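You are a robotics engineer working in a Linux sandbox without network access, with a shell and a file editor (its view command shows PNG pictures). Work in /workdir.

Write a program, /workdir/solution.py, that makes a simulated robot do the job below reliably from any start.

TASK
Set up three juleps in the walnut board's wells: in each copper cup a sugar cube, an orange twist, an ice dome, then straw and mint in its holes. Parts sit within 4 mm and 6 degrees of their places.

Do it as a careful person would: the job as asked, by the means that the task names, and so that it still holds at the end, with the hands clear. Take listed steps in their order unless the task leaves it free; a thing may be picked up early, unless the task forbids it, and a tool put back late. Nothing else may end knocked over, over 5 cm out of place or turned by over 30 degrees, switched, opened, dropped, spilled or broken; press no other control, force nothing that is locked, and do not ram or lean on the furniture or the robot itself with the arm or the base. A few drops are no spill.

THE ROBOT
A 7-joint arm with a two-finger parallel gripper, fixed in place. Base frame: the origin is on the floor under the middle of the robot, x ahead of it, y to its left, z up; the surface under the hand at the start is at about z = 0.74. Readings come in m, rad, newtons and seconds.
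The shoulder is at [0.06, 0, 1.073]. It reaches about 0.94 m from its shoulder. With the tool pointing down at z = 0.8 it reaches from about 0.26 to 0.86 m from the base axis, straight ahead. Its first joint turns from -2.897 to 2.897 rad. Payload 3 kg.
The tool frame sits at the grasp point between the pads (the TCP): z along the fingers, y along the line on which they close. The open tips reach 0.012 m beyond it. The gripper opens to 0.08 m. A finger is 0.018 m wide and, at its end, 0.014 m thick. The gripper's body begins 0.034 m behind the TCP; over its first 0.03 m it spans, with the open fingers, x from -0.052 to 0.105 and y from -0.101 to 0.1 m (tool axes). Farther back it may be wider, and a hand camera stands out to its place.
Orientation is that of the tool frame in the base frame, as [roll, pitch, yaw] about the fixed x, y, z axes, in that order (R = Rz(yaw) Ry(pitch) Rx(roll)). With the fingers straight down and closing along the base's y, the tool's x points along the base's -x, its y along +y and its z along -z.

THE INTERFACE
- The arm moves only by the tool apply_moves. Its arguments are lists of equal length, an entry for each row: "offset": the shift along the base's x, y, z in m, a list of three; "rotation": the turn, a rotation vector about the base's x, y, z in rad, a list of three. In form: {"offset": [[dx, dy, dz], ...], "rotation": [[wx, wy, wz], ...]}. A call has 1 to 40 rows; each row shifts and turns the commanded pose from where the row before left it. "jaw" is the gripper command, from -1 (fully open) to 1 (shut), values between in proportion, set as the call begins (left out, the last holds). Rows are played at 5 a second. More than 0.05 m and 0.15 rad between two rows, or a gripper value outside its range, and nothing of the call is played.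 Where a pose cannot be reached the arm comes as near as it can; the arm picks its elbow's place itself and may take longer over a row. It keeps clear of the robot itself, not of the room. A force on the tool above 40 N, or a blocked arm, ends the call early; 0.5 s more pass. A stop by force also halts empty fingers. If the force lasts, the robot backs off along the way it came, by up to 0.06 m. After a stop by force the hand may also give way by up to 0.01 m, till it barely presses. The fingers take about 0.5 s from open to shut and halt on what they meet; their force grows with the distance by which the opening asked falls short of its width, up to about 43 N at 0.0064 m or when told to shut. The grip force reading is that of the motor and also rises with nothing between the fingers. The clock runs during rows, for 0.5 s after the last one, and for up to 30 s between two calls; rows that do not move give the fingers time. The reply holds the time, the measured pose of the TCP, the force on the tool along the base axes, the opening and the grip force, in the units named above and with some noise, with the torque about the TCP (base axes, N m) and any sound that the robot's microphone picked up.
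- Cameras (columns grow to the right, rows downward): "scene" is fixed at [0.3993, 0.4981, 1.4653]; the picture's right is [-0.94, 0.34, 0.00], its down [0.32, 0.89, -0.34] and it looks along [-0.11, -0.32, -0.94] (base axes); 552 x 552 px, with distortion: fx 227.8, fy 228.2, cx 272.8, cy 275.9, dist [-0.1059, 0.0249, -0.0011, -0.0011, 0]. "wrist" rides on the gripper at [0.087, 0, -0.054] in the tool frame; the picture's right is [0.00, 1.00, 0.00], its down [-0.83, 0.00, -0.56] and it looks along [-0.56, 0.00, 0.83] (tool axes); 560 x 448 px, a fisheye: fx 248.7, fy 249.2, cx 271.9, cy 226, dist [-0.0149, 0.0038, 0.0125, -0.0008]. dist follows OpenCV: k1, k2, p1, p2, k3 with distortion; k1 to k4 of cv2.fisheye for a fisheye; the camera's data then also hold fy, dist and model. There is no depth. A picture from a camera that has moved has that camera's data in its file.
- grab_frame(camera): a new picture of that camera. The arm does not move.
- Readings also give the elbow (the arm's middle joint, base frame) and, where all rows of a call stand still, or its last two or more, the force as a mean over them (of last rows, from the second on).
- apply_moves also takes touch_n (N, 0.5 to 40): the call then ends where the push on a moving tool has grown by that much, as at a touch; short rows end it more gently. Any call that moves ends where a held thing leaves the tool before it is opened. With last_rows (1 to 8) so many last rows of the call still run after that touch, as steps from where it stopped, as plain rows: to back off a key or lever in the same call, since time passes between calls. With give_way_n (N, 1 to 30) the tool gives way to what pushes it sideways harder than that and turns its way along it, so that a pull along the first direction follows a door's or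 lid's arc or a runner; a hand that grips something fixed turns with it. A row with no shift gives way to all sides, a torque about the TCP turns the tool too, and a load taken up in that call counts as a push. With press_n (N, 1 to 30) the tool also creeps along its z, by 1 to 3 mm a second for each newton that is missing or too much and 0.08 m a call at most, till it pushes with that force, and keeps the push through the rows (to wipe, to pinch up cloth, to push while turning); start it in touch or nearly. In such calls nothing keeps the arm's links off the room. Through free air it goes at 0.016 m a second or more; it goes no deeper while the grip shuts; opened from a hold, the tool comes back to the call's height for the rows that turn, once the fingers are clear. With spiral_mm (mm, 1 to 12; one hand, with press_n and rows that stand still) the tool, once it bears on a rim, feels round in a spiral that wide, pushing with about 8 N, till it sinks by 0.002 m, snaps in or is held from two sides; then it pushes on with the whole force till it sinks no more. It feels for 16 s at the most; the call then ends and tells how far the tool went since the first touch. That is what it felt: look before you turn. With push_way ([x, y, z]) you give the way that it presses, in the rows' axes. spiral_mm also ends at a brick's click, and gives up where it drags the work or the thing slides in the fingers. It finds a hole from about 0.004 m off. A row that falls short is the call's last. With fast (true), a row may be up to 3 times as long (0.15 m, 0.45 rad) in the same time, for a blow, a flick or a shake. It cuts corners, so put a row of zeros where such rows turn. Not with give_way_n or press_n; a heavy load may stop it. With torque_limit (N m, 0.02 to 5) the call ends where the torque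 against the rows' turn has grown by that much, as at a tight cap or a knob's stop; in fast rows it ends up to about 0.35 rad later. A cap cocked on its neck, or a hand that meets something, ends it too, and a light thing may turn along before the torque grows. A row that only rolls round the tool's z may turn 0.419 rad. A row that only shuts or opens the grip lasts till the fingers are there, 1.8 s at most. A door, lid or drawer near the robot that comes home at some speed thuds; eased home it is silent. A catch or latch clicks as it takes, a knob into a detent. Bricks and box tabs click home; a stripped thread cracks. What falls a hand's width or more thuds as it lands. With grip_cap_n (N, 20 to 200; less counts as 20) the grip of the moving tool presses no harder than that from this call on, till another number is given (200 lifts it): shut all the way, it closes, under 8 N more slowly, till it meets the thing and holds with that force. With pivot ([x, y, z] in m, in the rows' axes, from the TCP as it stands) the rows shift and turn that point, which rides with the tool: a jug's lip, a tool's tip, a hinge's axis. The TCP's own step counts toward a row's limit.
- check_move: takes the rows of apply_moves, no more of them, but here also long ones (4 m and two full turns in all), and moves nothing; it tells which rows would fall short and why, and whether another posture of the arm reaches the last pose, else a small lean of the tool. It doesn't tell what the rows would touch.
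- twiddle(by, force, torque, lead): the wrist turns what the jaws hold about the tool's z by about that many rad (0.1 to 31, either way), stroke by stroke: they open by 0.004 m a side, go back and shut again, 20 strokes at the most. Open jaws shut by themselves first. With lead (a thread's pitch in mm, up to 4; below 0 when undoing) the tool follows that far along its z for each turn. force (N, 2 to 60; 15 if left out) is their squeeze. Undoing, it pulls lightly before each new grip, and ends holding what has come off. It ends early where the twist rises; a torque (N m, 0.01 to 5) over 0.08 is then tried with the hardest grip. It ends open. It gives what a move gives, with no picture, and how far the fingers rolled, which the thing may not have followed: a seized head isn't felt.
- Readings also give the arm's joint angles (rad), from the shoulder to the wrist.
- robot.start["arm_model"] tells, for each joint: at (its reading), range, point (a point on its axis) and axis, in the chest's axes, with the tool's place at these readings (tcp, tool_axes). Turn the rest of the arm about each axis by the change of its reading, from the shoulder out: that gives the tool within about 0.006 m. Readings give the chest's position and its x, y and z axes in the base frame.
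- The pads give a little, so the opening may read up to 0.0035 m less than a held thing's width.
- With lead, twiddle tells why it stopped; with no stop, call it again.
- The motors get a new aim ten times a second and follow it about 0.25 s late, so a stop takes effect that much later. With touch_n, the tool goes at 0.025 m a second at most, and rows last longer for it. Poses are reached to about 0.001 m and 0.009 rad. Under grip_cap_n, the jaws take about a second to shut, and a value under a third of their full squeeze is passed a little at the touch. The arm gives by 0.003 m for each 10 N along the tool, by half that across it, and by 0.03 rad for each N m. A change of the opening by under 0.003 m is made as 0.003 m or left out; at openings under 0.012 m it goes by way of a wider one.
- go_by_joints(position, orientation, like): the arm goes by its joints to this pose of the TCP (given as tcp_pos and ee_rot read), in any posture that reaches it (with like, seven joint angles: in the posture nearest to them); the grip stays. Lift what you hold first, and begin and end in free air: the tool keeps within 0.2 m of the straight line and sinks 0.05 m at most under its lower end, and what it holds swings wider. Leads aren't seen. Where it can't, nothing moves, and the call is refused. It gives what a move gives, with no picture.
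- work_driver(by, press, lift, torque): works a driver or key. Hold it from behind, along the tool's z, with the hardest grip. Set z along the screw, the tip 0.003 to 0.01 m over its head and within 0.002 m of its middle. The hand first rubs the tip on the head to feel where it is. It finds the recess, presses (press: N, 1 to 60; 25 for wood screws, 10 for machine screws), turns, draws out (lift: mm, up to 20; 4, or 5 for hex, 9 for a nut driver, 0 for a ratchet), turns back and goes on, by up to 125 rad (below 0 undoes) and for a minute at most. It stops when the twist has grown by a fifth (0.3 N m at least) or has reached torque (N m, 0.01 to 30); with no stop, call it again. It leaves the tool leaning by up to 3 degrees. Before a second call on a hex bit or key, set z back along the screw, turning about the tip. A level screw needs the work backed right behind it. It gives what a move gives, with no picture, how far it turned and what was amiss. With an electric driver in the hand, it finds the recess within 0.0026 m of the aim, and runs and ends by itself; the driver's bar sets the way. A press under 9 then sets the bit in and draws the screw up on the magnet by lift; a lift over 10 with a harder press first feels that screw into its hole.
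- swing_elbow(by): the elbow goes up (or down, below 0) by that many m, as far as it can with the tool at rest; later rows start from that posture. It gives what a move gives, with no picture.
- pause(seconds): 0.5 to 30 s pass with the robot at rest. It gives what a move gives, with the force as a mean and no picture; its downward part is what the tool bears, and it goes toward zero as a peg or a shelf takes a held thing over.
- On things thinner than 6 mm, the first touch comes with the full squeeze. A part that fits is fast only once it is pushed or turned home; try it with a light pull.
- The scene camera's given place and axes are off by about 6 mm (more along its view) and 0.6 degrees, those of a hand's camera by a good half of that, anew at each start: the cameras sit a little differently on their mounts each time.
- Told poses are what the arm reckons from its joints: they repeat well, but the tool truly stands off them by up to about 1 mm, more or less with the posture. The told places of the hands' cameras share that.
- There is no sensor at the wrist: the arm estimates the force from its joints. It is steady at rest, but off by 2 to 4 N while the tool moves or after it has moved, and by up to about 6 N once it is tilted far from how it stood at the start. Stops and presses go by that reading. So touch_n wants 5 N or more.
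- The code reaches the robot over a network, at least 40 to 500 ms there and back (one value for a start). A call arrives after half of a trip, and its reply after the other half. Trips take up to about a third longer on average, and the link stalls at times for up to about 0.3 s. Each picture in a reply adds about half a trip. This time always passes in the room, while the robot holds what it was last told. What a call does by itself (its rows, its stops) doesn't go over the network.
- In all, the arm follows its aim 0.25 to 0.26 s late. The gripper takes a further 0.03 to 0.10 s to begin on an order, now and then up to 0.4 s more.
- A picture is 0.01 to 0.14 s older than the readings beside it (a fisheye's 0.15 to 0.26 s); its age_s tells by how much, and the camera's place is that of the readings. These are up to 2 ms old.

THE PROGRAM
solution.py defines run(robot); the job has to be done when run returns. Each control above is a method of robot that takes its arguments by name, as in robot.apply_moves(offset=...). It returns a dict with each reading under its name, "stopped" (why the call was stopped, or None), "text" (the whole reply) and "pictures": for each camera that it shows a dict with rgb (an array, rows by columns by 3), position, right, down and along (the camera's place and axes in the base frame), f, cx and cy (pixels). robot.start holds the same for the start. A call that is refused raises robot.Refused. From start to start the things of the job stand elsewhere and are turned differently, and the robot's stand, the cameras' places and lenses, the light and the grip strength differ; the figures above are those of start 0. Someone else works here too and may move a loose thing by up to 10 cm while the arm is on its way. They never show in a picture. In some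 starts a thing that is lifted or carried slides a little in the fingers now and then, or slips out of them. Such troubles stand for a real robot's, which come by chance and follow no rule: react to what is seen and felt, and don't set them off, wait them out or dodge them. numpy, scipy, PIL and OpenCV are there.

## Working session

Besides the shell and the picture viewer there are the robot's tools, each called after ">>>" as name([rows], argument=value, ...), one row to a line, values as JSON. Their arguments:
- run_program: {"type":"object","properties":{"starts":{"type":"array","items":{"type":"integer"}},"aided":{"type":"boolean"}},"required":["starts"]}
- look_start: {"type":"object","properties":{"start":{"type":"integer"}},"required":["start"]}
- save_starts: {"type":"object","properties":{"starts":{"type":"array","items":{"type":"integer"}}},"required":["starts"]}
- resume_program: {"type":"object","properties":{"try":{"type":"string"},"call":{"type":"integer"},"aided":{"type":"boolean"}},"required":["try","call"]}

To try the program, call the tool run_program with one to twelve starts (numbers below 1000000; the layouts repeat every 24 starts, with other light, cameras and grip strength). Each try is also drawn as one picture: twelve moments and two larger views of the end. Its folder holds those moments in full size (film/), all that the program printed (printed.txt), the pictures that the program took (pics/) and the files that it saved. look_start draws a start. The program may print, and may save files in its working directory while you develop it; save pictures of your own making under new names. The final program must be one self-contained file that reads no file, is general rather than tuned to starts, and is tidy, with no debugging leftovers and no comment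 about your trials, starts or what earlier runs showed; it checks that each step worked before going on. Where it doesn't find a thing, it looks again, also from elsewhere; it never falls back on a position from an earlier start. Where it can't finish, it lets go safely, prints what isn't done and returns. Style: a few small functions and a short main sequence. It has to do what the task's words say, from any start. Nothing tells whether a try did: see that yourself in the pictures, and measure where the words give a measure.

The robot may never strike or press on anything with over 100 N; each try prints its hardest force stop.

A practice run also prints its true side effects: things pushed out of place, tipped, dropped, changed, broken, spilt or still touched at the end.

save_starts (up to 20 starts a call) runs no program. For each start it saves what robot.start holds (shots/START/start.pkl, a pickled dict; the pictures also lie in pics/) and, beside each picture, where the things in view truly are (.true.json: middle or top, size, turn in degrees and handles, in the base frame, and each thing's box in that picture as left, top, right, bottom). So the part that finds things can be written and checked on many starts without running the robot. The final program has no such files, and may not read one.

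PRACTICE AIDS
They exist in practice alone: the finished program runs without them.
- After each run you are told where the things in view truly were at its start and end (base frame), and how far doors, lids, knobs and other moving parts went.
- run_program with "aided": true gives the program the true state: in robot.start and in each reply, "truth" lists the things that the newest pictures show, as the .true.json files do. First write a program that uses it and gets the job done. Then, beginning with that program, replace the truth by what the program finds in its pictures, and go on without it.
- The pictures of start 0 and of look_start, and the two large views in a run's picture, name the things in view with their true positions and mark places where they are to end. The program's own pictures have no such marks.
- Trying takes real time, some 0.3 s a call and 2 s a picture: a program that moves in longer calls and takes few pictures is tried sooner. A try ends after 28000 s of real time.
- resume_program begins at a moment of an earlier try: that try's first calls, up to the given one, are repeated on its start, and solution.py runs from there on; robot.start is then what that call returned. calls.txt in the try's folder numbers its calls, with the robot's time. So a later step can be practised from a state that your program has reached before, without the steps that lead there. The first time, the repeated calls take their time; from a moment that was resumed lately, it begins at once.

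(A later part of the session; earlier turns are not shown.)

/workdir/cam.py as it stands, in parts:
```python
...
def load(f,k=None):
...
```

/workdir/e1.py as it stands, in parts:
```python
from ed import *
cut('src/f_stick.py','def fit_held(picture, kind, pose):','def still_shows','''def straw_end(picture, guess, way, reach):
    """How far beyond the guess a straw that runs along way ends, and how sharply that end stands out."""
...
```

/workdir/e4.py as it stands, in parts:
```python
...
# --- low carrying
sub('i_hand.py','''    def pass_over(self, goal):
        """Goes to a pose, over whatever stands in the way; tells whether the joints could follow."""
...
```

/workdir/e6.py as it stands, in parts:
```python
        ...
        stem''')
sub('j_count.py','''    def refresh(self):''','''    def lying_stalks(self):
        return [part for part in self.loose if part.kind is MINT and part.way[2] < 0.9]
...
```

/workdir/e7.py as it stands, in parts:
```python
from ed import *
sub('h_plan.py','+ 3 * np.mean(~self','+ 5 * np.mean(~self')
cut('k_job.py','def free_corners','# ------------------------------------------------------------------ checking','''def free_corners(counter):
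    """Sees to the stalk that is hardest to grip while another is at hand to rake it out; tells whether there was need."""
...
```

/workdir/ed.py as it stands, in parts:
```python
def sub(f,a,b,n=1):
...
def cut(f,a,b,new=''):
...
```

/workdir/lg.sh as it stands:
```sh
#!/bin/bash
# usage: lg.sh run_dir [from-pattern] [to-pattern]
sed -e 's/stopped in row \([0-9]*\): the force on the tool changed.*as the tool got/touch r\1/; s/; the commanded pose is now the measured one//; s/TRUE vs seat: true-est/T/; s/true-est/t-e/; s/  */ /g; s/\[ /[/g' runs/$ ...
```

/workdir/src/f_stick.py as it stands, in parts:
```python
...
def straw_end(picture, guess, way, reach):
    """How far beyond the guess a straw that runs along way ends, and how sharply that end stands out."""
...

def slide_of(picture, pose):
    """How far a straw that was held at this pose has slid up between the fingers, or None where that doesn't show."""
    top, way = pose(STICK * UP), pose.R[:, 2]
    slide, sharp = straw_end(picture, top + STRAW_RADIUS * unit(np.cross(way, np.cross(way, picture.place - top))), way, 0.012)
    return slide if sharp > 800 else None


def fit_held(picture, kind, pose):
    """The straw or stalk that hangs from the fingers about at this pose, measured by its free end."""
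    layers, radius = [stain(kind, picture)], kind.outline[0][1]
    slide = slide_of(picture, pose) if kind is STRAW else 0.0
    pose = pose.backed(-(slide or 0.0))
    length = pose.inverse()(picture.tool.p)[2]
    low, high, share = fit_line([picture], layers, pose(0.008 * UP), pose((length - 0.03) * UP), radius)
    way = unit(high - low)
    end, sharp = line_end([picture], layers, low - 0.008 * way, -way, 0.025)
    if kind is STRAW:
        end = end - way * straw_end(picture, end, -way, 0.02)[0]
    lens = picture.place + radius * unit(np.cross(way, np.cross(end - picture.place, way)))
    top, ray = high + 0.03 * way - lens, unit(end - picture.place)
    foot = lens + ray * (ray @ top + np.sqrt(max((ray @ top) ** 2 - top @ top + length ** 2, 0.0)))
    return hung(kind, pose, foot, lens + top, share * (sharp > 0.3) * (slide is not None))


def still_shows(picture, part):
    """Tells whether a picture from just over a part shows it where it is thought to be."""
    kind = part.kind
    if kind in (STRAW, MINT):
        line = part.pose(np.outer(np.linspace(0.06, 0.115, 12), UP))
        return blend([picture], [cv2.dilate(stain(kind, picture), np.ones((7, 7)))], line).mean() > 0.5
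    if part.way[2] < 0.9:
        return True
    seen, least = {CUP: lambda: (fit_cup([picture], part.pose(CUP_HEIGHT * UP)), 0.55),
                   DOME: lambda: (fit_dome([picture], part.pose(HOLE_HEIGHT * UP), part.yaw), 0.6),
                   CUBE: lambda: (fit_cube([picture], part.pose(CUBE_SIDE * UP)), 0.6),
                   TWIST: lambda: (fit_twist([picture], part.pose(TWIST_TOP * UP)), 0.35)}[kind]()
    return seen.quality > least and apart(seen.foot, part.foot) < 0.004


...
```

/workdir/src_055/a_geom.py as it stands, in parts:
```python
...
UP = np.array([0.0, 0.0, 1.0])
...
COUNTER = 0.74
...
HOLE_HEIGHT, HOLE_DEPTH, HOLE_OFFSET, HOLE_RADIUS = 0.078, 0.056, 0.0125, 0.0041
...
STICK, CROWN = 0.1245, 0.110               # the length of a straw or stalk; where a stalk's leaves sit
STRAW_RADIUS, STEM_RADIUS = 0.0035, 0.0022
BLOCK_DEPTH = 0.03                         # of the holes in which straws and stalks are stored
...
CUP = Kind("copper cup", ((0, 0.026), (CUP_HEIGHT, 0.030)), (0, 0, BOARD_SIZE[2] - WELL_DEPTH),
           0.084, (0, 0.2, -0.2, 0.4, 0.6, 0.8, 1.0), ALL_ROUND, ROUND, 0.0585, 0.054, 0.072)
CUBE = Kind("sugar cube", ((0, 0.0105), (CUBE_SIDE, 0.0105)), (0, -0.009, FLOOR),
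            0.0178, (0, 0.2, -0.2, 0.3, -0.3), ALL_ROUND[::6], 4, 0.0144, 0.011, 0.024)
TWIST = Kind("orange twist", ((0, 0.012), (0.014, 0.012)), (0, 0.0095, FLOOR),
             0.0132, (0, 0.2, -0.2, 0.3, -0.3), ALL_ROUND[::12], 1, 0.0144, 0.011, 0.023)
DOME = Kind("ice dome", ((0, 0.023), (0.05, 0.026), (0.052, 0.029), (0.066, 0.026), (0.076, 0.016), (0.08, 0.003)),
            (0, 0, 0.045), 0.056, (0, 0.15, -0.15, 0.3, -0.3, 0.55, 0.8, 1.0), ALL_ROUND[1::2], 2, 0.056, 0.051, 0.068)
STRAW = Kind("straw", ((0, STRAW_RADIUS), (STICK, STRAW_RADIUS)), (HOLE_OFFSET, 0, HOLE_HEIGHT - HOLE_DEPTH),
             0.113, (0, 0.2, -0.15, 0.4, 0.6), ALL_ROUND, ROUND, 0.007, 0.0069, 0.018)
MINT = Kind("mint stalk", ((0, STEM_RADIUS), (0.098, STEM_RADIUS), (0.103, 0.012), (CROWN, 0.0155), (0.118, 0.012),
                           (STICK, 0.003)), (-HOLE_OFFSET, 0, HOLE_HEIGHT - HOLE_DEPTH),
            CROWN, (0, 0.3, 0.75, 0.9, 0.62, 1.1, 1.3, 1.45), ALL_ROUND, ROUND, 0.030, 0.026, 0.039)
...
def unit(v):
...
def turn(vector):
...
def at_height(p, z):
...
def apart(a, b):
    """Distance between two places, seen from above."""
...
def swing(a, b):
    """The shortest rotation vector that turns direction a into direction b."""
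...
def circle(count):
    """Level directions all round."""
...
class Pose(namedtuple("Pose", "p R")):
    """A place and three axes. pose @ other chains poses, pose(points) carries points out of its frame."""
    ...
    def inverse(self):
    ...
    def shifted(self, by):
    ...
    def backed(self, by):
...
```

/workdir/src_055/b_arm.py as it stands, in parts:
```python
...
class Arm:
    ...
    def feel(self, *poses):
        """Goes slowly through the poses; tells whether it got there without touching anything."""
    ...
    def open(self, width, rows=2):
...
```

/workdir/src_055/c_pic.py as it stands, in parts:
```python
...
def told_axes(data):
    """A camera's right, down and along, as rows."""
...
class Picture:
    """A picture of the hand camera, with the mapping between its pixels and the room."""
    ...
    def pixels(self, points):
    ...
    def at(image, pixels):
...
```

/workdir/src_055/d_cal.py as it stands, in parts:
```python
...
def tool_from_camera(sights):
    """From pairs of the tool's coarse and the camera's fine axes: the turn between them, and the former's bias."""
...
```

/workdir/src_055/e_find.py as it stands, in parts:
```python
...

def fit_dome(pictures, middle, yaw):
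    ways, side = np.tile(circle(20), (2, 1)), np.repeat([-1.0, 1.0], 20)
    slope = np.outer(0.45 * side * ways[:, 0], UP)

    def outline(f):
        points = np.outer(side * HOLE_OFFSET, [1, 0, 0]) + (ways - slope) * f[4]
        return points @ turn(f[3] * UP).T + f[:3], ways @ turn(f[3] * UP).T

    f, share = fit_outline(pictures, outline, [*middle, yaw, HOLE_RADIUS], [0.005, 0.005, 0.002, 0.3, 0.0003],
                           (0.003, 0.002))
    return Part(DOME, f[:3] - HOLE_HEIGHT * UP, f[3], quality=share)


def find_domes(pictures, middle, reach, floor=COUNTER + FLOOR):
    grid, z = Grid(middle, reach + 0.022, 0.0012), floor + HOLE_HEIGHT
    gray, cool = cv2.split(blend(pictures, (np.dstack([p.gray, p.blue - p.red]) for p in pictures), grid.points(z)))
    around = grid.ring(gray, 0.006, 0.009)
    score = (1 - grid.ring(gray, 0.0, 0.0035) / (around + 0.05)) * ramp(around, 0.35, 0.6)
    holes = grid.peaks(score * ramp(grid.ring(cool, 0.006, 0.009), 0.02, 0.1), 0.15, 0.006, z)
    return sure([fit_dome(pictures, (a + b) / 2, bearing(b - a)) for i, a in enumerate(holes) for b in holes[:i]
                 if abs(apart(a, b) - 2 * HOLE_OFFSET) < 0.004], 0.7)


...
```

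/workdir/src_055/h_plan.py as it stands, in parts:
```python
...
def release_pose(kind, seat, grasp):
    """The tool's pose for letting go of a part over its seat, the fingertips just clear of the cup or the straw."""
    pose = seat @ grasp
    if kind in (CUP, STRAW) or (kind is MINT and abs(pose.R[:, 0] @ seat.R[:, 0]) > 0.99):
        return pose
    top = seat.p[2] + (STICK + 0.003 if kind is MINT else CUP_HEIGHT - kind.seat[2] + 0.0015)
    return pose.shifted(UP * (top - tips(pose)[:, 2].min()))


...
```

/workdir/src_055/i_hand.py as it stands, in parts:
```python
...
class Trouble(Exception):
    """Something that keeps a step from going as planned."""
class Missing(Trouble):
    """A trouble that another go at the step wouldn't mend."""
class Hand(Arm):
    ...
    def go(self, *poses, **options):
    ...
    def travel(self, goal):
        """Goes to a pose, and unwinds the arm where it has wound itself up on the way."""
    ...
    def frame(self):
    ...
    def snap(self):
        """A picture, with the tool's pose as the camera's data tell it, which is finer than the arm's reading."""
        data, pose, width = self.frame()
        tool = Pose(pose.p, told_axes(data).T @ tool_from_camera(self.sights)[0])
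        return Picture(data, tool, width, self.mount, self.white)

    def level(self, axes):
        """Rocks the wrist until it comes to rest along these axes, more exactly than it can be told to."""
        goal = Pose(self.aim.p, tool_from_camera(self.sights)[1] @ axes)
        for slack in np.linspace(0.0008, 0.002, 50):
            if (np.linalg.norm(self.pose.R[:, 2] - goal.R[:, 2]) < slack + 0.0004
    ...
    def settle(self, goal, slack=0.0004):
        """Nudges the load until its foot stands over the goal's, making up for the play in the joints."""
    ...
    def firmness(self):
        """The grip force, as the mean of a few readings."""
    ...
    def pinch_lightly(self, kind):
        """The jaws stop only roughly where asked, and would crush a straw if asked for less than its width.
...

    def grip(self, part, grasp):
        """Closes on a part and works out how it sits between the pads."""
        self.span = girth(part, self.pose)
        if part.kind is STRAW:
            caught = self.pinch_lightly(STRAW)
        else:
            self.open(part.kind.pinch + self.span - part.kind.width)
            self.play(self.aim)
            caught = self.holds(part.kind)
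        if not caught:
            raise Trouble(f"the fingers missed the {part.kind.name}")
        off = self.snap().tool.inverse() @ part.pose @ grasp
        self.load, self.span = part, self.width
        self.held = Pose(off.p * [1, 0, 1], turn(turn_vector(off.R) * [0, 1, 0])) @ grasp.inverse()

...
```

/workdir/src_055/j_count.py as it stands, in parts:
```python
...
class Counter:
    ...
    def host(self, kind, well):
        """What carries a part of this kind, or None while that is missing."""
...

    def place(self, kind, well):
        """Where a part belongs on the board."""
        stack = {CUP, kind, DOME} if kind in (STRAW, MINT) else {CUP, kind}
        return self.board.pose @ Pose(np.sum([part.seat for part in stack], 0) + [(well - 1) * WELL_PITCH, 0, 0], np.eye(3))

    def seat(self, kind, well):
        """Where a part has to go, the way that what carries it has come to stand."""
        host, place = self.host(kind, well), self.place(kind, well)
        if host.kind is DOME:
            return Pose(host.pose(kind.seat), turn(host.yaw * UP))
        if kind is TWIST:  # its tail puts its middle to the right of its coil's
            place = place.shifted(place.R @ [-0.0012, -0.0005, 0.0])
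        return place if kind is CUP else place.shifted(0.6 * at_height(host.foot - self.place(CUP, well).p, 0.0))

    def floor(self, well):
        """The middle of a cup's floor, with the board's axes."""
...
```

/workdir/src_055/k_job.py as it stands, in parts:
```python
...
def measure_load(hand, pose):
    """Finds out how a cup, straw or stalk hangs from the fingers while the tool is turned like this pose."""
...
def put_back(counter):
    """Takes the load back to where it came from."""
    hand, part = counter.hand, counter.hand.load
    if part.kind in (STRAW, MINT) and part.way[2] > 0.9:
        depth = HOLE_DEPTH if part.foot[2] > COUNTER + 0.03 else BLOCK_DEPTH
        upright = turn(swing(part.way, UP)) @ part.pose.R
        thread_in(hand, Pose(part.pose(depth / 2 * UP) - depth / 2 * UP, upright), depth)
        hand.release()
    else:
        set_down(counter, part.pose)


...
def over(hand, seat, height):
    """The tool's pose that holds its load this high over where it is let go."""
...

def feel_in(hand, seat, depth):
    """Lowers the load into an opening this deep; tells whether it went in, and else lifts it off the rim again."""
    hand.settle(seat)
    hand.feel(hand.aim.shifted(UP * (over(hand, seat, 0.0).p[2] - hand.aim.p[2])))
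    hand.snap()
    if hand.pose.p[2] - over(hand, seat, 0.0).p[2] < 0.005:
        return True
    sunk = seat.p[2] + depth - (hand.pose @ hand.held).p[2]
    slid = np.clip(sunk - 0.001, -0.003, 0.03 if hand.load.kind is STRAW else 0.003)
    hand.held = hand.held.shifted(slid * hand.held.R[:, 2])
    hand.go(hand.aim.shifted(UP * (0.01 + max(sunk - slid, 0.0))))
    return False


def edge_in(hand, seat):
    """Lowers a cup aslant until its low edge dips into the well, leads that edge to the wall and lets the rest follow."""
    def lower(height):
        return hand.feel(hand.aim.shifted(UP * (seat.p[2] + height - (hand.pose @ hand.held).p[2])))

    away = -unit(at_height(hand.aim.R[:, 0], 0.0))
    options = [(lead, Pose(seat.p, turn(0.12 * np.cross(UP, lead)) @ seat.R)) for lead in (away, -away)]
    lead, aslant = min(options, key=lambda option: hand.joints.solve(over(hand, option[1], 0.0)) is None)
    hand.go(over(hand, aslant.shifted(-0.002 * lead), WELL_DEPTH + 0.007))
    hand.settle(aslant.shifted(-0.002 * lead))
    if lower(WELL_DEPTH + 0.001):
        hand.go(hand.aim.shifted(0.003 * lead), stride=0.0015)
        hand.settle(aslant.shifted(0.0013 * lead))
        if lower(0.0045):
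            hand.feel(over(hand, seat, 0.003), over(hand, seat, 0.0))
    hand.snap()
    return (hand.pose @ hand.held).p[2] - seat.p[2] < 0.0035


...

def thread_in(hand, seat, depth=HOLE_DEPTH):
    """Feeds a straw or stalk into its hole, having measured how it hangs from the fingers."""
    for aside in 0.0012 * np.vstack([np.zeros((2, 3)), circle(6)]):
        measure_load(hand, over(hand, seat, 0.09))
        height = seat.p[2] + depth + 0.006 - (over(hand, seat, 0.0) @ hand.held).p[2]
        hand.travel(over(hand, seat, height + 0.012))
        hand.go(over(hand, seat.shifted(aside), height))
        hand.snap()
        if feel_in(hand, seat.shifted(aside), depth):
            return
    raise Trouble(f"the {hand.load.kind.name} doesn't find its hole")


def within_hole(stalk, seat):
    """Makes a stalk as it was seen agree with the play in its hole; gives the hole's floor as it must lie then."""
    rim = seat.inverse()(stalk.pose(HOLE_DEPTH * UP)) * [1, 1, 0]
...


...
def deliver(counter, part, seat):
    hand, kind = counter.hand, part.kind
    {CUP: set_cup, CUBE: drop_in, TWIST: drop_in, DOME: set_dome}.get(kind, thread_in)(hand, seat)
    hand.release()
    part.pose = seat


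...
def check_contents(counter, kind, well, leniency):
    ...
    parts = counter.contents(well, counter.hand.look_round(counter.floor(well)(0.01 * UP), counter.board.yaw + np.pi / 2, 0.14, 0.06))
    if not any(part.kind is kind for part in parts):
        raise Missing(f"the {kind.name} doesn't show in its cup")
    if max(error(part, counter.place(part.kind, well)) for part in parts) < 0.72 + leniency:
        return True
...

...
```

```bash
cd /workdir && cat > e2.py <<'E'
from ed import *
cut('f_stick.py','def slide_of','def fit_held','''def slide_of(picture, pose):
    """How far a straw that was held at this pose has slid up between the fingers, as far as its upper end shows."""
    top, way = pose(STICK * UP), pose.R[:, 2]
    top = top + STRAW_RADIUS * unit(np.cross(way, np.cross(way, picture.place - top)))
    slide, sharp = straw_end(picture, top, way, 0.012)
    row = top + (slide - 0.002) * way + np.outer([-0.006, 0, 0.006], picture.tool.R[:, 1])
    left, middle, right = picture.at(picture.gray, picture.pixels(row))
    return slide if sharp > 750 and (slide < 0.003 or min(left, right) > 1.4 * middle) else 0.0


''')
sub('f_stick.py','''    slide = slide_of(picture, pose) if kind is STRAW else 0.0
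    pose = pose.backed(-(slide or 0.0))
''','')
sub('f_stick.py',' * (slide is not None))',')')
sub('i_hand.py','''        """A picture, with the tool's pose as the camera's data tell it, which is finer than the arm's reading."""
        data, pose, width = self.frame()
        tool = Pose(pose.p, told_axes(data).T @ tool_from_camera(self.sights)[0])
        return Picture(data, tool, width, self.mount, self.white)
''','''        """A picture, with the tool's pose as the camera's data tell it, which is finer than the arm's reading.
        It also keeps track of a straw, which slides easily between the fingers."""
        data, pose, width = self.frame()
        tool = Pose(pose.p, told_axes(data).T @ tool_from_camera(self.sights)[0])
        picture = Picture(data, tool, width, self.mount, self.white)
        if self.load and self.load.kind is STRAW:
            self.held = self.held.backed(-slide_of(picture, tool @ self.held))
        return picture
''')
# dome fit with a fixed height
sub('e_find.py','def fit_dome(pictures, middle, yaw):','def fit_dome(pictures, middle, yaw, slack=(0.005, 0.005, 0.002, 0.3, 0.0003)):')
sub('e_find.py','''[*middle, yaw, HOLE_RADIUS], [0.005, 0.005, 0.002, 0.3, 0.0003],
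                           (0.003, 0.002))''','''[*middle, yaw, HOLE_RADIUS], slack, (0.003, 0.002))''')
sub('e_find.py','def find_domes','''def dome_offset(picture, dome):
    """How far from its known place one picture shows a dome, if it shows it clearly."""
    seen = fit_dome([picture], dome.pose(HOLE_HEIGHT * UP), dome.yaw, (0.005, 0.005, 1e-5, 0.01, 1e-4))
    return at_height(seen.foot - dome.foot, 0.0) * (seen.quality > 0.5)


def find_domes''')
cut('k_job.py','def feel_in','def edge_in','''def feel_in(hand, seat, depth):
    """Lowers the load into an opening this deep; tells whether it went in, and else lifts it off the rim again.
    A straw that meets the rim isn't felt, but slides up between the fingers."""
    hand.settle(seat)
    start, held, straw = hand.aim, hand.held, hand.load.kind is STRAW
    if straw:
        hand.feel(start.shifted(-0.013 * UP))
        hand.snap()
    if np.linalg.norm(hand.held.p - held.p) < 0.003:
        hand.feel(hand.aim.shifted(UP * (over(hand, seat, 0.0).p[2] - hand.aim.p[2])))
        hand.snap()
        if hand.pose.p[2] - over(hand, seat, 0.0).p[2] < (0.011 if straw else 0.005):
            return True
        sunk = seat.p[2] + depth - (hand.pose @ hand.held).p[2]
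        hand.held = hand.held.backed(-np.clip(sunk - 0.001, -0.003, 0.03 if straw else 0.003))
    hand.go(start.shifted(0.008 * UP))
    return False


''')
cut('k_job.py','def thread_in','def within_hole','''def thread_in(hand, seat, dome):
    """Feeds a straw or stalk into a hole of a dome, or of the block, having measured how it hangs from the fingers."""
    depth = HOLE_DEPTH if dome else BLOCK_DEPTH
    for aside in 0.0012 * np.vstack([np.zeros((2, 3)), circle(6)]):
        measure_load(hand, over(hand, seat, 0.09))
        height = seat.p[2] + depth + 0.006 - (over(hand, seat, 0.0) @ hand.held).p[2]
        hand.travel(over(hand, seat, height + 0.012))
        picture = hand.snap()
        hole = seat.shifted(aside + (dome_offset(picture, dome) if dome and hand.load.kind is STRAW else 0.0))
        hand.go(over(hand, hole, height))
        if feel_in(hand, hole, depth):
            return
    raise Trouble(f"the {hand.load.kind.name} doesn't find its hole")


''')
sub('k_job.py','''        depth = HOLE_DEPTH if part.foot[2] > COUNTER + 0.03 else BLOCK_DEPTH
        upright = turn(swing(part.way, UP)) @ part.pose.R
        thread_in(hand, Pose(part.pose(depth / 2 * UP) - depth / 2 * UP, upright), depth)
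''','''        upright = turn(swing(part.way, UP)) @ part.pose.R
        thread_in(hand, Pose(part.pose(0.02 * UP) - 0.02 * UP, upright), counter.dome_at(part.foot))
''')
sub('k_job.py','''    {CUP: set_cup, CUBE: drop_in, TWIST: drop_in, DOME: set_dome}.get(kind, thread_in)(hand, seat)
''','''    if kind in (STRAW, MINT):
        thread_in(hand, seat, counter.dome_at(seat.p))
    else:
        {CUP: set_cup, CUBE: drop_in, TWIST: drop_in, DOME: set_dome}[kind](hand, seat)
''')
sub('j_count.py','    def place(self','''    def dome_at(self, spot):
        return next((well[DOME] for well in self.placed if DOME in well and apart(well[DOME].foot, spot) < 0.03), None)

    def place(self''')
sub('h_plan.py','''    if kind in (CUP, STRAW) or (kind''','''    if kind is STRAW:
        return pose.shifted(UP * max(seat.p[2] + STRAW.grip - 0.003 - pose.p[2], 0.0))
    if kind is CUP or (kind''')
# mint pinch
sub('i_hand.py','    def grip(self','''    def pinch_leaves(self):
        """Leaves give way under a firm grip, so the jaws close a little farther each time until they hold them."""
        for width in min(self.span + 0.0025, MINT.width) - np.arange(0.0023, 0.0095, 0.0009):
            self.open(width, rows=4)
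            if self.squeeze > 5 and self.firmness() > 7:
                return True
            self.open(width + 0.005)
        return False

    def grip(self''')
sub('i_hand.py','''            caught = self.pinch_lightly(STRAW)
''','''            caught = self.pinch_lightly(STRAW)
        elif part.kind is MINT:
            caught = self.pinch_leaves()
''')
E
python3 e2.py; cat t144.py; cat src/h_push.py
```

```text
from dev import *
rows=[]
for d in sorted(glob.glob('/workdir/runs/0[45]*_start*')):
    n=os.path.basename(d)
    if not os.path.exists(d+'/log.pkl') or n<'043': continue
    try: L=pickle.load(open(d+'/log.pkl','rb'))
    except Exception: continue
    F=L['frames']
    for i,f in enumerate(F[:-3]):
        if f['tag']=='drop_in' and f['load']=='orange twist' and F[i+1]['load'] is None:
            held=Pose(f['p'],f['R'])@Pose(*f['held'])
            def near(T,name,p):
                T=[t for t in T if name in t['name'] and apart(t['centre'],p)<0.03]
                return T[0] if T else None
            tw=near(f['truth'],'twist',held.p); cup=near(f['truth'],'cup',held.p)
            after=[g for g in F[i+1:i+6] if near(g['truth'],'twist',held.p)]
            if not(tw and cup and after): continue
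            t2=near(after[-1]['truth'],'twist',held.p); cu=near(after[-1]['truth'],'cube',held.p)
            R=turn(bearing(held.R[:,0])*UP); c=np.array(cup['centre'])
            a=(np.array(tw['centre'])-c)@R*1e3; b=(np.array(t2['centre'])-c)@R*1e3; q=(np.array(cu['centre'])-c)@R*1e3 if cu else np.zeros(3)
            s=np.sign(a[1]); 
            rows.append((n,f['call'],a[:2]*s,tw['tilt'],b[:2]*s,t2['tilt'],q[:2]*s,np.degrees(np.arccos(-f['R'][2,2])),f['width']*1e3,wrap(t2['yaw']-np.degrees(bearing(held.R[:,0])),180)))
print(len(rows))
for r in sorted(rows,key=lambda r:-r[2][1]):
    print(r[0],r[1],'rel',r[2].round(1),r[3],'->',r[4].round(1),r[5],'%.0f'%r[9],'cube',r[6].round(0),'lean %.0f w %.1f'%r[7:9],'ROLL' if r[5]>20 else '')


# ------------------------------------------------------------------ planning nudges

# A footprint holds a part's corners, counter-clockwise, and how far from its middle its weight rests.
FOOTPRINTS = {CUBE.name: (0.0075 * np.array([1 + 1j, -1 + 1j, -1 - 1j, 1 - 1j]), 0.0125),
              TWIST.name: (0.001 * np.array([12.5 + 7.5j, -12.5 + 7.5j, -9.5 - 7.5j, 9.5 - 7.5j]), 0.011)}


def outside(corners, points):
    """How far points lie outside convex outlines."""
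    outward = -1j * np.exp(1j * np.angle(np.roll(corners, -1, -1) - corners))
    return ((points[..., None] - corners) / outward).real.max(-1)


def picked(values, by):
    """Along the last axis, the value for which by is least."""
    return np.take_along_axis(values, by.argmin(-1)[..., None], -1)[..., 0]


def nearest(corners, points):
    """The places on outlines that are nearest to points."""
    sides = np.roll(corners, -1, -1) - corners
    spots = corners + sides * np.clip(((points[..., None] - corners) / sides).real, 0, 1)
    return picked(spots, np.abs(spots - points[..., None]))


class Nudger:
    """Plans pushes with a stalk's tip in a cup, and learns from them how far the tip is from where it should be.
    A state is an array of places and one of yaws, with a column for each part."""

    def __init__(self, kinds, goals, dice):
        self.shapes, self.spreads = (np.array([FOOTPRINTS[kind.name][k] for kind in kinds]) for k in (0, 1))
        self.periods, self.goals, self.dice = np.array([2 * np.pi / kind.turns for kind in kinds]), goals, dice
        self.offsets = self.scatter(0.0014, 400)

    def scatter(self, size, count):
        return size * (self.dice.normal(size=count) + 1j * self.dice.normal(size=count))

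    def corners(self, places, yaws):
        return places[..., None] + np.exp(1j * yaws)[..., None] * self.shapes

    def misses(self, state, goals):
        """How far each part is from a goal, in shares of the 4 mm and 6 degrees that are allowed."""
        return np.hypot(np.abs(state[0] - goals[0]) / 0.004, wrap(state[1] - goals[1], self.periods) / np.radians(6))

    def badness(self, state):
        corners = self.corners(*state)
        rims = np.concatenate([corners, (corners + np.roll(corners, 1, -1)) / 2], -1)
        overlap = -outside(corners[..., ::-1, None, :], rims).min((-2, -1)) if len(self.shapes) > 1 else 0.0
        cornered = 2.5 * ramp(np.abs(state[0]), 0.0102, 0.0135)
        return (np.hypot(self.misses(state, self.goals), 0.5) + cornered).sum(-1) + np.maximum(overlap, 0.0) / 0.0008

    def blocked(self, state, spots):
        """How likely a tip that comes down at these spots is to land on something."""
        gap = outside(self.corners(*state), spots[..., None]).min(-1) - STEM_RADIUS
        return np.maximum(ramp(gap, 0.0008, -0.0004), 0.5 * ramp(np.abs(spots) + STEM_RADIUS - CUP_INSIDE, 0.0, 0.002))

    def pushed(self, state, starts, ends):
        """The states after these strokes, and how much of each is left when it jams a part against the wall."""
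        places, yaws = (np.tile(values, (len(starts), 1)) for values in state)
        tips, steps = starts, (ends - starts) / 24
        for _ in range(24):
            corners = self.corners(places, yaws)
            touch, outermost = nearest(corners, tips[:, None]), picked(corners, -np.abs(corners))
            gap = touch - tips[:, None]
            for spot, way, depth in ((touch - places, gap, STEM_RADIUS - np.abs(gap)),
                                     (outermost - places, -outermost, np.abs(outermost) - CUP_INSIDE)):
                way = way / (np.abs(way) + 1e-9)
                lever = (spot.conjugate() * way).imag / self.spreads
                share = np.maximum(depth, 0.0) / (1 + lever ** 2)
                places, yaws = places + share * way, yaws + share * lever / self.spreads
            tips = tips + steps * (np.abs(gap).min(1) > 0.001)
        return (places, yaws), np.abs(ends - tips)

    def outcomes(self, state, starts, ends):
        after, jam = self.pushed(state, starts, ends)
        return self.badness(after) + jam / 0.001 + 15 * np.abs(ends - starts)

    def strokes(self, state, count):
        """Strokes that begin in a free spot and end against a part."""
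        starts = CUP_INSIDE * np.sqrt(self.dice.random(20 * count)) * np.exp(2j * np.pi * self.dice.random(20 * count))
        ends = starts + self.dice.uniform(0.002, 0.013, 20 * count) * np.exp(2j * np.pi * self.dice.random(20 * count))
        useful = (self.blocked(state, starts) < 0.1) & (outside(self.corners(*state), ends[:, None]).min(1) < STEM_RADIUS)
        return starts[useful][:count], ends[useful][:count]

    def plan(self, state):
        """The start and end of the stroke that does most good, with the next one in mind."""
        starts, ends = self.strokes(state, 2500)
        costs = self.outcomes(state, starts, ends) + 3 * self.blocked(state, starts[:, None] + self.scatter(
            self.offsets.std() / 1.4, 40)).mean(1)
        kept = np.r_[np.argsort(costs)[:110], :40]
        starts, ends = (spots[kept] - self.offsets.mean() for spots in (starts, ends))
        costs = (self.outcomes(state, *((spots[:, None] + self.offsets[:16]).ravel() for spots in (starts, ends)))
                 .reshape(-1, 16).mean(1) + 3 * self.blocked(state, starts[:, None] + self.offsets).mean(1))
        if costs.min() > self.badness(state) - 0.03 * self.misses(state, self.goals).max() ** 2:
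            afters = self.pushed(state, starts + self.offsets.mean(), ends + self.offsets.mean())[0]
            costs[self.misses(afters, state).max(1) < 0.6] += 3.0
            for k in np.r_[np.argsort(costs)[:6], len(costs) - 12:len(costs)]:
                after = afters[0][k], afters[1][k]
                costs[k] -= max(self.badness(after) - self.outcomes(after, *self.strokes(after, 400)).min(), 0.0)
        return starts[costs.argmin()], ends[costs.argmin()]

    def learn(self, before, start, end, after):
        """Takes in what a stroke did; end is None where the tip landed on something."""
        landed = self.blocked(before, start + self.offsets)
        if end is None:
            weights = landed + 0.05
        else:
            misses = self.misses(self.pushed(before, start + self.offsets, end + self.offsets)[0], after)
            weights = (1.1 - landed) / (1 + (misses ** 2).sum(1) / 0.35 ** 2) ** 2
        self.offsets = self.dice.choice(self.offsets, 400, p=weights / weights.sum()) + self.scatter(0.0004, 400)
```

```bash
cd /workdir && python3 t144.py > t144.out; head -1 t144.out; grep ROLL t144.out; awk 'NR>1' t144.out | awk '{print}' | sed -n '1~6p'
```

```text
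113
050_start109 746 rel [ 2.8 13.2] 18 -> [-6.5 11.3] 29 35 cube [  1. -12.] lean 0 w 14.3 ROLL
043_start107 1380 rel [ 3.  11.3] 0 -> [4.3 5.6] 32 -3 cube [ 2. -9.] lean 1 w 14.1 ROLL
050_start104 274 rel [ 3.6 10.1] 27 -> [4.8 6.2] 60 -7 cube [-1. -9.] lean 0 w 13.1 ROLL
043_start109 1017 rel [-0.7 10. ] 0 -> [-0.6 11.4] 28 1 cube [4. 2.] lean 0 w 14.7 ROLL
047_start132 1089 rel [ 0.9 10. ] 11 -> [1.2 4.3] 60 -4 cube [  1. -11.] lean 0 w 14.4 ROLL
043_start106 650 rel [1.2 9.9] 0 -> [-0.6 11.2] 74 1 cube [ 1. -5.] lean 0 w 14.3 ROLL
047_start121 665 rel [2.1 9.2] 1 -> [ 9.2 -2.1] 90 74 cube [-11.  -1.] lean 0 w 14.4 ROLL
055_start73 524 rel [0.7 9.2] 0 -> [2.1 4.9] 60 -3 cube [ -1. -12.] lean 0 w 14.7 ROLL
055_start107 383 rel [2.3 9.2] 4 -> [0.8 6.4] 60 -6 cube [  1. -10.] lean 0 w 14.4 ROLL
055_start119 1001 rel [-0.7  9. ] 11 -> [ 1.3 11. ] 43 -5 cube [-1. -8.] lean 0 w 14.4 ROLL
043_start111 851 rel [-0.8  9. ] 1 -> [-6.9  6.1] 90 63 cube [10. -0.] lean 0 w 14.4 ROLL
043_start108 568 rel [-0.4  8.5] 0 -> [-1.8  8.4] 60 6 cube [-0. -9.] lean 0 w 14.4 ROLL
043_start103 556 rel [-0.8  8. ] 0 -> [-8.9  3.2] 90 -12 cube [9. 2.] lean 0 w 14.6 ROLL
050_start109 746 rel [ 2.8 13.2] 18 -> [-6.5 11.3] 29 35 cube [  1. -12.] lean 0 w 14.3 ROLL
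043_start104 459 rel [ 1.  10.4] 0 -> [1.4 8.4] 0 0 cube [ -0. -10.] lean 0 w 14.4 
047_start142 517 rel [ 0.3 10.2] 0 -> [ 0.3 10.2] 0 -1 cube [-1. -8.] lean 0 w 14.1 
043_start102 597 rel [-0.7 10. ] 23 -> [-0.8  8. ] 0 -1 cube [ -0. -11.] lean 0 w 13.1 
055_start113 627 rel [ 1. 10.] 2 -> [1. 9.] 0 -0 cube [ 1. -9.] lean 1 w 14.6 
043_start110 458 rel [-1.2  9.9] 0 -> [-1.2  9.9] 0 -0 cube [-0. -8.] lean 0 w 14.6 
051_start131 531 rel [0.2 9.9] 0 -> [0.2 9.9] 0 0 cube [-0. -8.] lean 0 w 14.8 
055_start142 575 rel [1.5 9.4] 0 -> [1.5 9.4] 0 0 cube [ 1. -9.] lean 0 w 14.3 
047_start132 1126 rel [0.3 9.2] 0 -> [0.3 9.2] 0 1 cube [  0. -10.] lean 0 w 14.4 
055_start21 658 rel [0.5 9.2] 0 -> [-1.6  8.5] 0 0 cube [ -0. -11.] lean 0 w 14.2 
055_start107 383 rel [2.3 9.2] 4 -> [0.8 6.4] 60 -6 cube [  1. -10.] lean 0 w 14.4 ROLL
055_start119 1001 rel [-0.7  9. ] 11 -> [ 1.3 11. ] 43 -5 cube [-1. -8.] lean 0 w 14.4 ROLL
048_start137 1061 rel [1. 9.] 0 -> [-1.  8.] 0 -12 cube [  1. -12.] lean 0 w 14.6 
047_start137 797 rel [-1.  9.] 0 -> [-1.  9.] 0 0 cube [  1. -10.] lean 0 w 14.3 
051_start114 548 rel [-0.4  9. ] 0 -> [ 0.5 10. ] 0 -0 cube [  2. -10.] lean 0 w 14.5 
043_start108 496 rel [1.  8.5] 0 -> [1.  8.5] 0 -0 cube [10.  5.] lean 0 w 14.4 
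055_start74 533 rel [-0.   8.5] 0 -> [-0.   8.5] 0 0 cube [ -1. -10.] lean 0 w 14.4 
051_start118 825 rel [0.6 8.2] 0 -> [0.8 7.2] 0 2 cube [  1. -10.] lean 0 w 14.6 
047_start137 726 rel [1. 8.] 0 -> [1. 8.] 0 0 cube [ 2. -9.] lean 0 w 14.6 
```

```bash
cd /workdir && cat > e3.py <<'E'
from ed import *
sub('j_count.py','''        if kind is TWIST:  # its tail puts its middle to the right of its coil's
            place = place.shifted(place.R @ [-0.0012, -0.0005, 0.0])
        return place if kind is CUP else place.shifted(0.6 * at_height(host.foot - self.place(CUP, well).p, 0.0))
''','''        if kind is TWIST:  # it has to fall clear of the wall and the cube; its tail puts its middle right of its coil's
            cube = self.placed[well].get(CUBE)
            near = self.floor(well).inverse()(cube.foot)[1] - CUBE.seat[1] if cube else 0.0
            place = place.shifted(place.R @ [-0.0014, np.clip(near / 2 - 0.001, -0.0014, 0.0), 0.0])
        return place if kind is CUP else place.shifted(0.7 * at_height(host.foot - self.place(CUP, well).p, 0.0))
''')
sub('k_job.py','''    if not any(part.kind is kind for part in parts):
        raise Missing(f"the {kind.name} doesn't show in its cup")
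''','''    for part in parts:
        counter.placed[well][part.kind].pose = part.pose
    if not any(part.kind is kind for part in parts):
        raise Missing(f"the {kind.name} doesn't show in its cup")
''')
E
python3 e3.py; cat t118.py; python3 t118.py
```

```text
from dev import *
import re
seen=set()
for d in sorted(glob.glob('/workdir/runs/0[345]*_start*')):
    if not os.path.exists(d+'/log.pkl'): continue
    txt=open(d+'/log.txt').read().split('\n')
    hits=[l for l in txt if 'left the tool' in l or 'slipped' in l]
    if not hits: continue
    r=Run(os.path.basename(d)); C=r.L['calls']; last=-9
    for l in hits:
        n=int(l.split()[0])
        if n-last<3: continue
        last=n; c=C[n-1]
        if c['tag'].endswith('grip') or 'pinch' in c['tag'] or not [f for f in r.F if f['call']<=n and f['load']]: continue
        f=[f for f in r.F if f['call']<=n and f['load']][-1]
        g=max(i for i in range(n) if C[i]['tag'].endswith('grip'))
        kind=f['load']; key=NM and [k for k in NM if k in kind][0]
        foot=(Pose(np.array(c['tcp_pos']),Rotation.from_euler('xyz',c['ee_rot']).as_matrix())@Pose(*f['held'])).p
        after=[t for x in r.F if x['call']>n for t in x['truth'] if key in t['name'] and 'block' not in t['name']][:24]
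        before=[t for x in r.F if x['call']<g for t in x['truth'] if key in t['name'] and 'block' not in t['name']][-60:]
        new=[t for t in after if all(np.linalg.norm(np.array(t['centre'])-b['centre'])>0.003 for b in before)]
        t=new[0] if new else None
        ngrips=sum(1 for i in range(1,n) if C[i]['tag'].endswith('grip') and not C[i-1]['tag'].endswith('grip') and 'pinch' not in C[i-1]['tag'])
        print(os.path.basename(d),n,'grip#',ngrips,key,c['tag'][-24:],'dt %.1f'%(c['time_s']-C[g]['time_s']),'foot h %.0f'%((foot[2]-COUNTER)*1e3),'->',t and ('tilt %d z %.0f d %.0f'%(t['tilt'],(t['centre'][2]-COUNTER)*1e3,apart(t['centre'],foot)*1e3)))
039_start73 180 grip# 2 cup set_in dt 7.8 foot h 52 -> None
043_start101 787 grip# 14 cup fetch/look_closely dt 25.6 foot h 107 -> None
043_start101 1319 grip# 26 cup fetch/look_closely dt 24.4 foot h 138 -> tilt 13 z 64 d 287
043_start107 118 grip# 1 cup ecover/put_back/set_down dt 27.9 foot h 40 -> tilt 87 z 48 d 154
043_start107 478 grip# 9 cup set_in/measure_load dt 5.7 foot h 35 -> tilt 0 z 47 d 28
043_start109 1142 grip# 12 dome set_in dt 6.9 foot h 125 -> None
043_start111 1347 grip# 17 mint lay_out/set_down dt 10.2 foot h 143 -> None
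047_start128 223 grip# 3 cup fetch/take dt 2.9 foot h 33 -> None
047_start128 1512 grip# 20 mint fetch/take dt 2.8 foot h 128 -> None
047_start142 136 grip# 2 cup set_cup/measure_load dt 6.0 foot h 111 -> tilt 87 z 27 d 76
050_start109 678 grip# 4 mint nudge dt 457.8 foot h 213 -> tilt 164 z 88 d 118
051_start113 777 grip# 12 dome set_dome dt 7.2 foot h 120 -> tilt 0 z 44 d 3
051_start119 1064 grip# 5 cup ecover/put_back/set_down dt 148.6 foot h 41 -> tilt 88 z 27 d 395
051_start119 1172 grip# 7 cup set_cup/measure_load dt 5.4 foot h 104 -> tilt 87 z 27 d 98
051_start119 2035 grip# 13 mint thread_in/measure_load dt 7.9 foot h 145 -> tilt 83 z 9 d 250
052_start111 294 grip# 6 cup set_cup/measure_load dt 5.8 foot h 65 -> tilt 87 z 27 d 258
053_start102 690 grip# 16 mint  dt 2.5 foot h 81 -> None
053_start111 141 grip# 2 dome set_dome dt 6.8 foot h 124 -> tilt 0 z 74 d 154
053_start73 253 grip# 3 straw fetch dt 2.9 foot h -19 -> None
054_start73 215 grip# 3 mint rake/lay_out/fetch dt 3.0 foot h 52 -> NoneTraceback (most recent call last):
  File "/workdir/t118.py", line 11, in <module>
    n=int(l.split()[0])
ValueError: invalid literal for int() with base 10: 'raise'
```

```bash
cd /workdir && sed -i "s/hits=\[l for l in txt if 'left the tool' in l or 'slipped' in l\]/hits=[l for l in txt if ('left the tool' in l or 'slipped' in l) and l.split()[0].isdigit()]/" t118.py && python3 t118.py | tail -n +20; ls runs | awk -F_ '{print $1}' | uniq -c | tail -22; cat sm.sh; cat lr.sh
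```

```text
054_start73 215 grip# 3 mint rake/lay_out/fetch dt 3.0 foot h 52 -> None
055_start107 659 grip# 14 dome set_dome dt 5.4 foot h 150 -> None
      1 034
      1 035
      4 036
      4 037
      2 038
     12 039
      2 040
      1 041
      8 042
     12 043
      1 044
      4 045
      9 046
      6 047
      4 048
      4 049
      4 050
      8 051
      6 052
     12 053
     10 054
     12 055
#!/bin/bash
# usage: sm.sh run  -> per start: troubles and last inspection per part
for d in runs/$1_start*; do n=$(basename $d); echo "== $n $(grep END $d/log.txt | awk '{print $1,"calls",$5,"s"}')"
python3 - $d/log.txt <<'P'
import sys,re,collections
step=None; out=collections.OrderedDict(); seen={}; t0={}
for l in open(sys.argv[1]):
    w=l.split()
    if len(w)<3: continue
    if w[2]=='FIT': step=w[-2][:5]+w[-1]; out.setdefault(step,[]); t0[step]=w[0]
    elif w[2]=='PRINT':
        t=' '.join(w[3:]); t=re.sub(r'\b(a|an|the|copper|sugar|orange|ice|stalk) ','',t)[:26]; out.setdefault(step,[]).append('%s:%s'%(w[0],t))
    elif w[2]=='inspect':
        m=re.search(r'true-est \[(.*?)\] yaw (\S+) tilt (\d+)',l)
        if m:
            v=[float(x) for x in m.group(1).split()]; e=sum(x*x for x in v)**.5; y=0 if step[:3] in('cup','str','sta') or 'straw' in l else abs(float(m.group(2)))
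            out[step].append('(%.1f %d %s%s)'%(e,y,m.group(3),' X' if e>4 or y>6 or int(m.group(3))>6 else ''))
        else: out[step].append('(?)')
    elif w[2]=='see':
        m=re.search(r'true-est \[(.*?)\] yaw (\S+) tilt (\d+) err \[(.*?)\] (\S+)',l)
        if m:
            v=[float(x) for x in m.group(4).split()]; e=sum(x*x for x in v)**.5; tl=int(m.group(3)); tl=abs((tl+45)%90-45) if w[4]=='cube' else tl
            seen.setdefault(step,{})[w[4]]='(%s %.1f %d %d%s)'%(w[4][0],e,abs(float(m.group(5))),tl,' X' if e>3.5 or abs(float(m.group(5)))>5.5 or tl>5 else '')
    elif 'Traceback' in l: out.setdefault(step,[]).append('CRASH')
    elif w[2]=='laid': out[step].append('laid')
    elif w[2]=='poke': out[step].append('poke')
    elif w[2]=='UNWIND' and step: pass
    elif w[2]=='CAUGHT': out[step].append('c')
for k,v in out.items():
    if k in seen: v=v+[''.join(seen[k].values())]
    if len(v)!=1 or 'X' in v[0] or v[0][0]!='(':
        r=[]
        for x in v:
            key=x.split(':')[-1]
            if r and r[-1][1]==key: r[-1][2]+=1
            else: r.append([x,key,1])
        print('  ',k,'@'+t0.get(k,''),' '.join(x+('*%d'%n if n>1 else '') for x,_,n in r)[:330])
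P
done
#!/bin/bash
# usage: lr.sh run from to  (call numbers)
./lg.sh $1 | awk -v a=$2 -v b=$3 '$1>=a && $1<=b' | grep -v -E "CALL swing|settle|  level " | sed -e 's/ level \[.*//; s/thread_in/thr/; s/measure_load/ml/'
```

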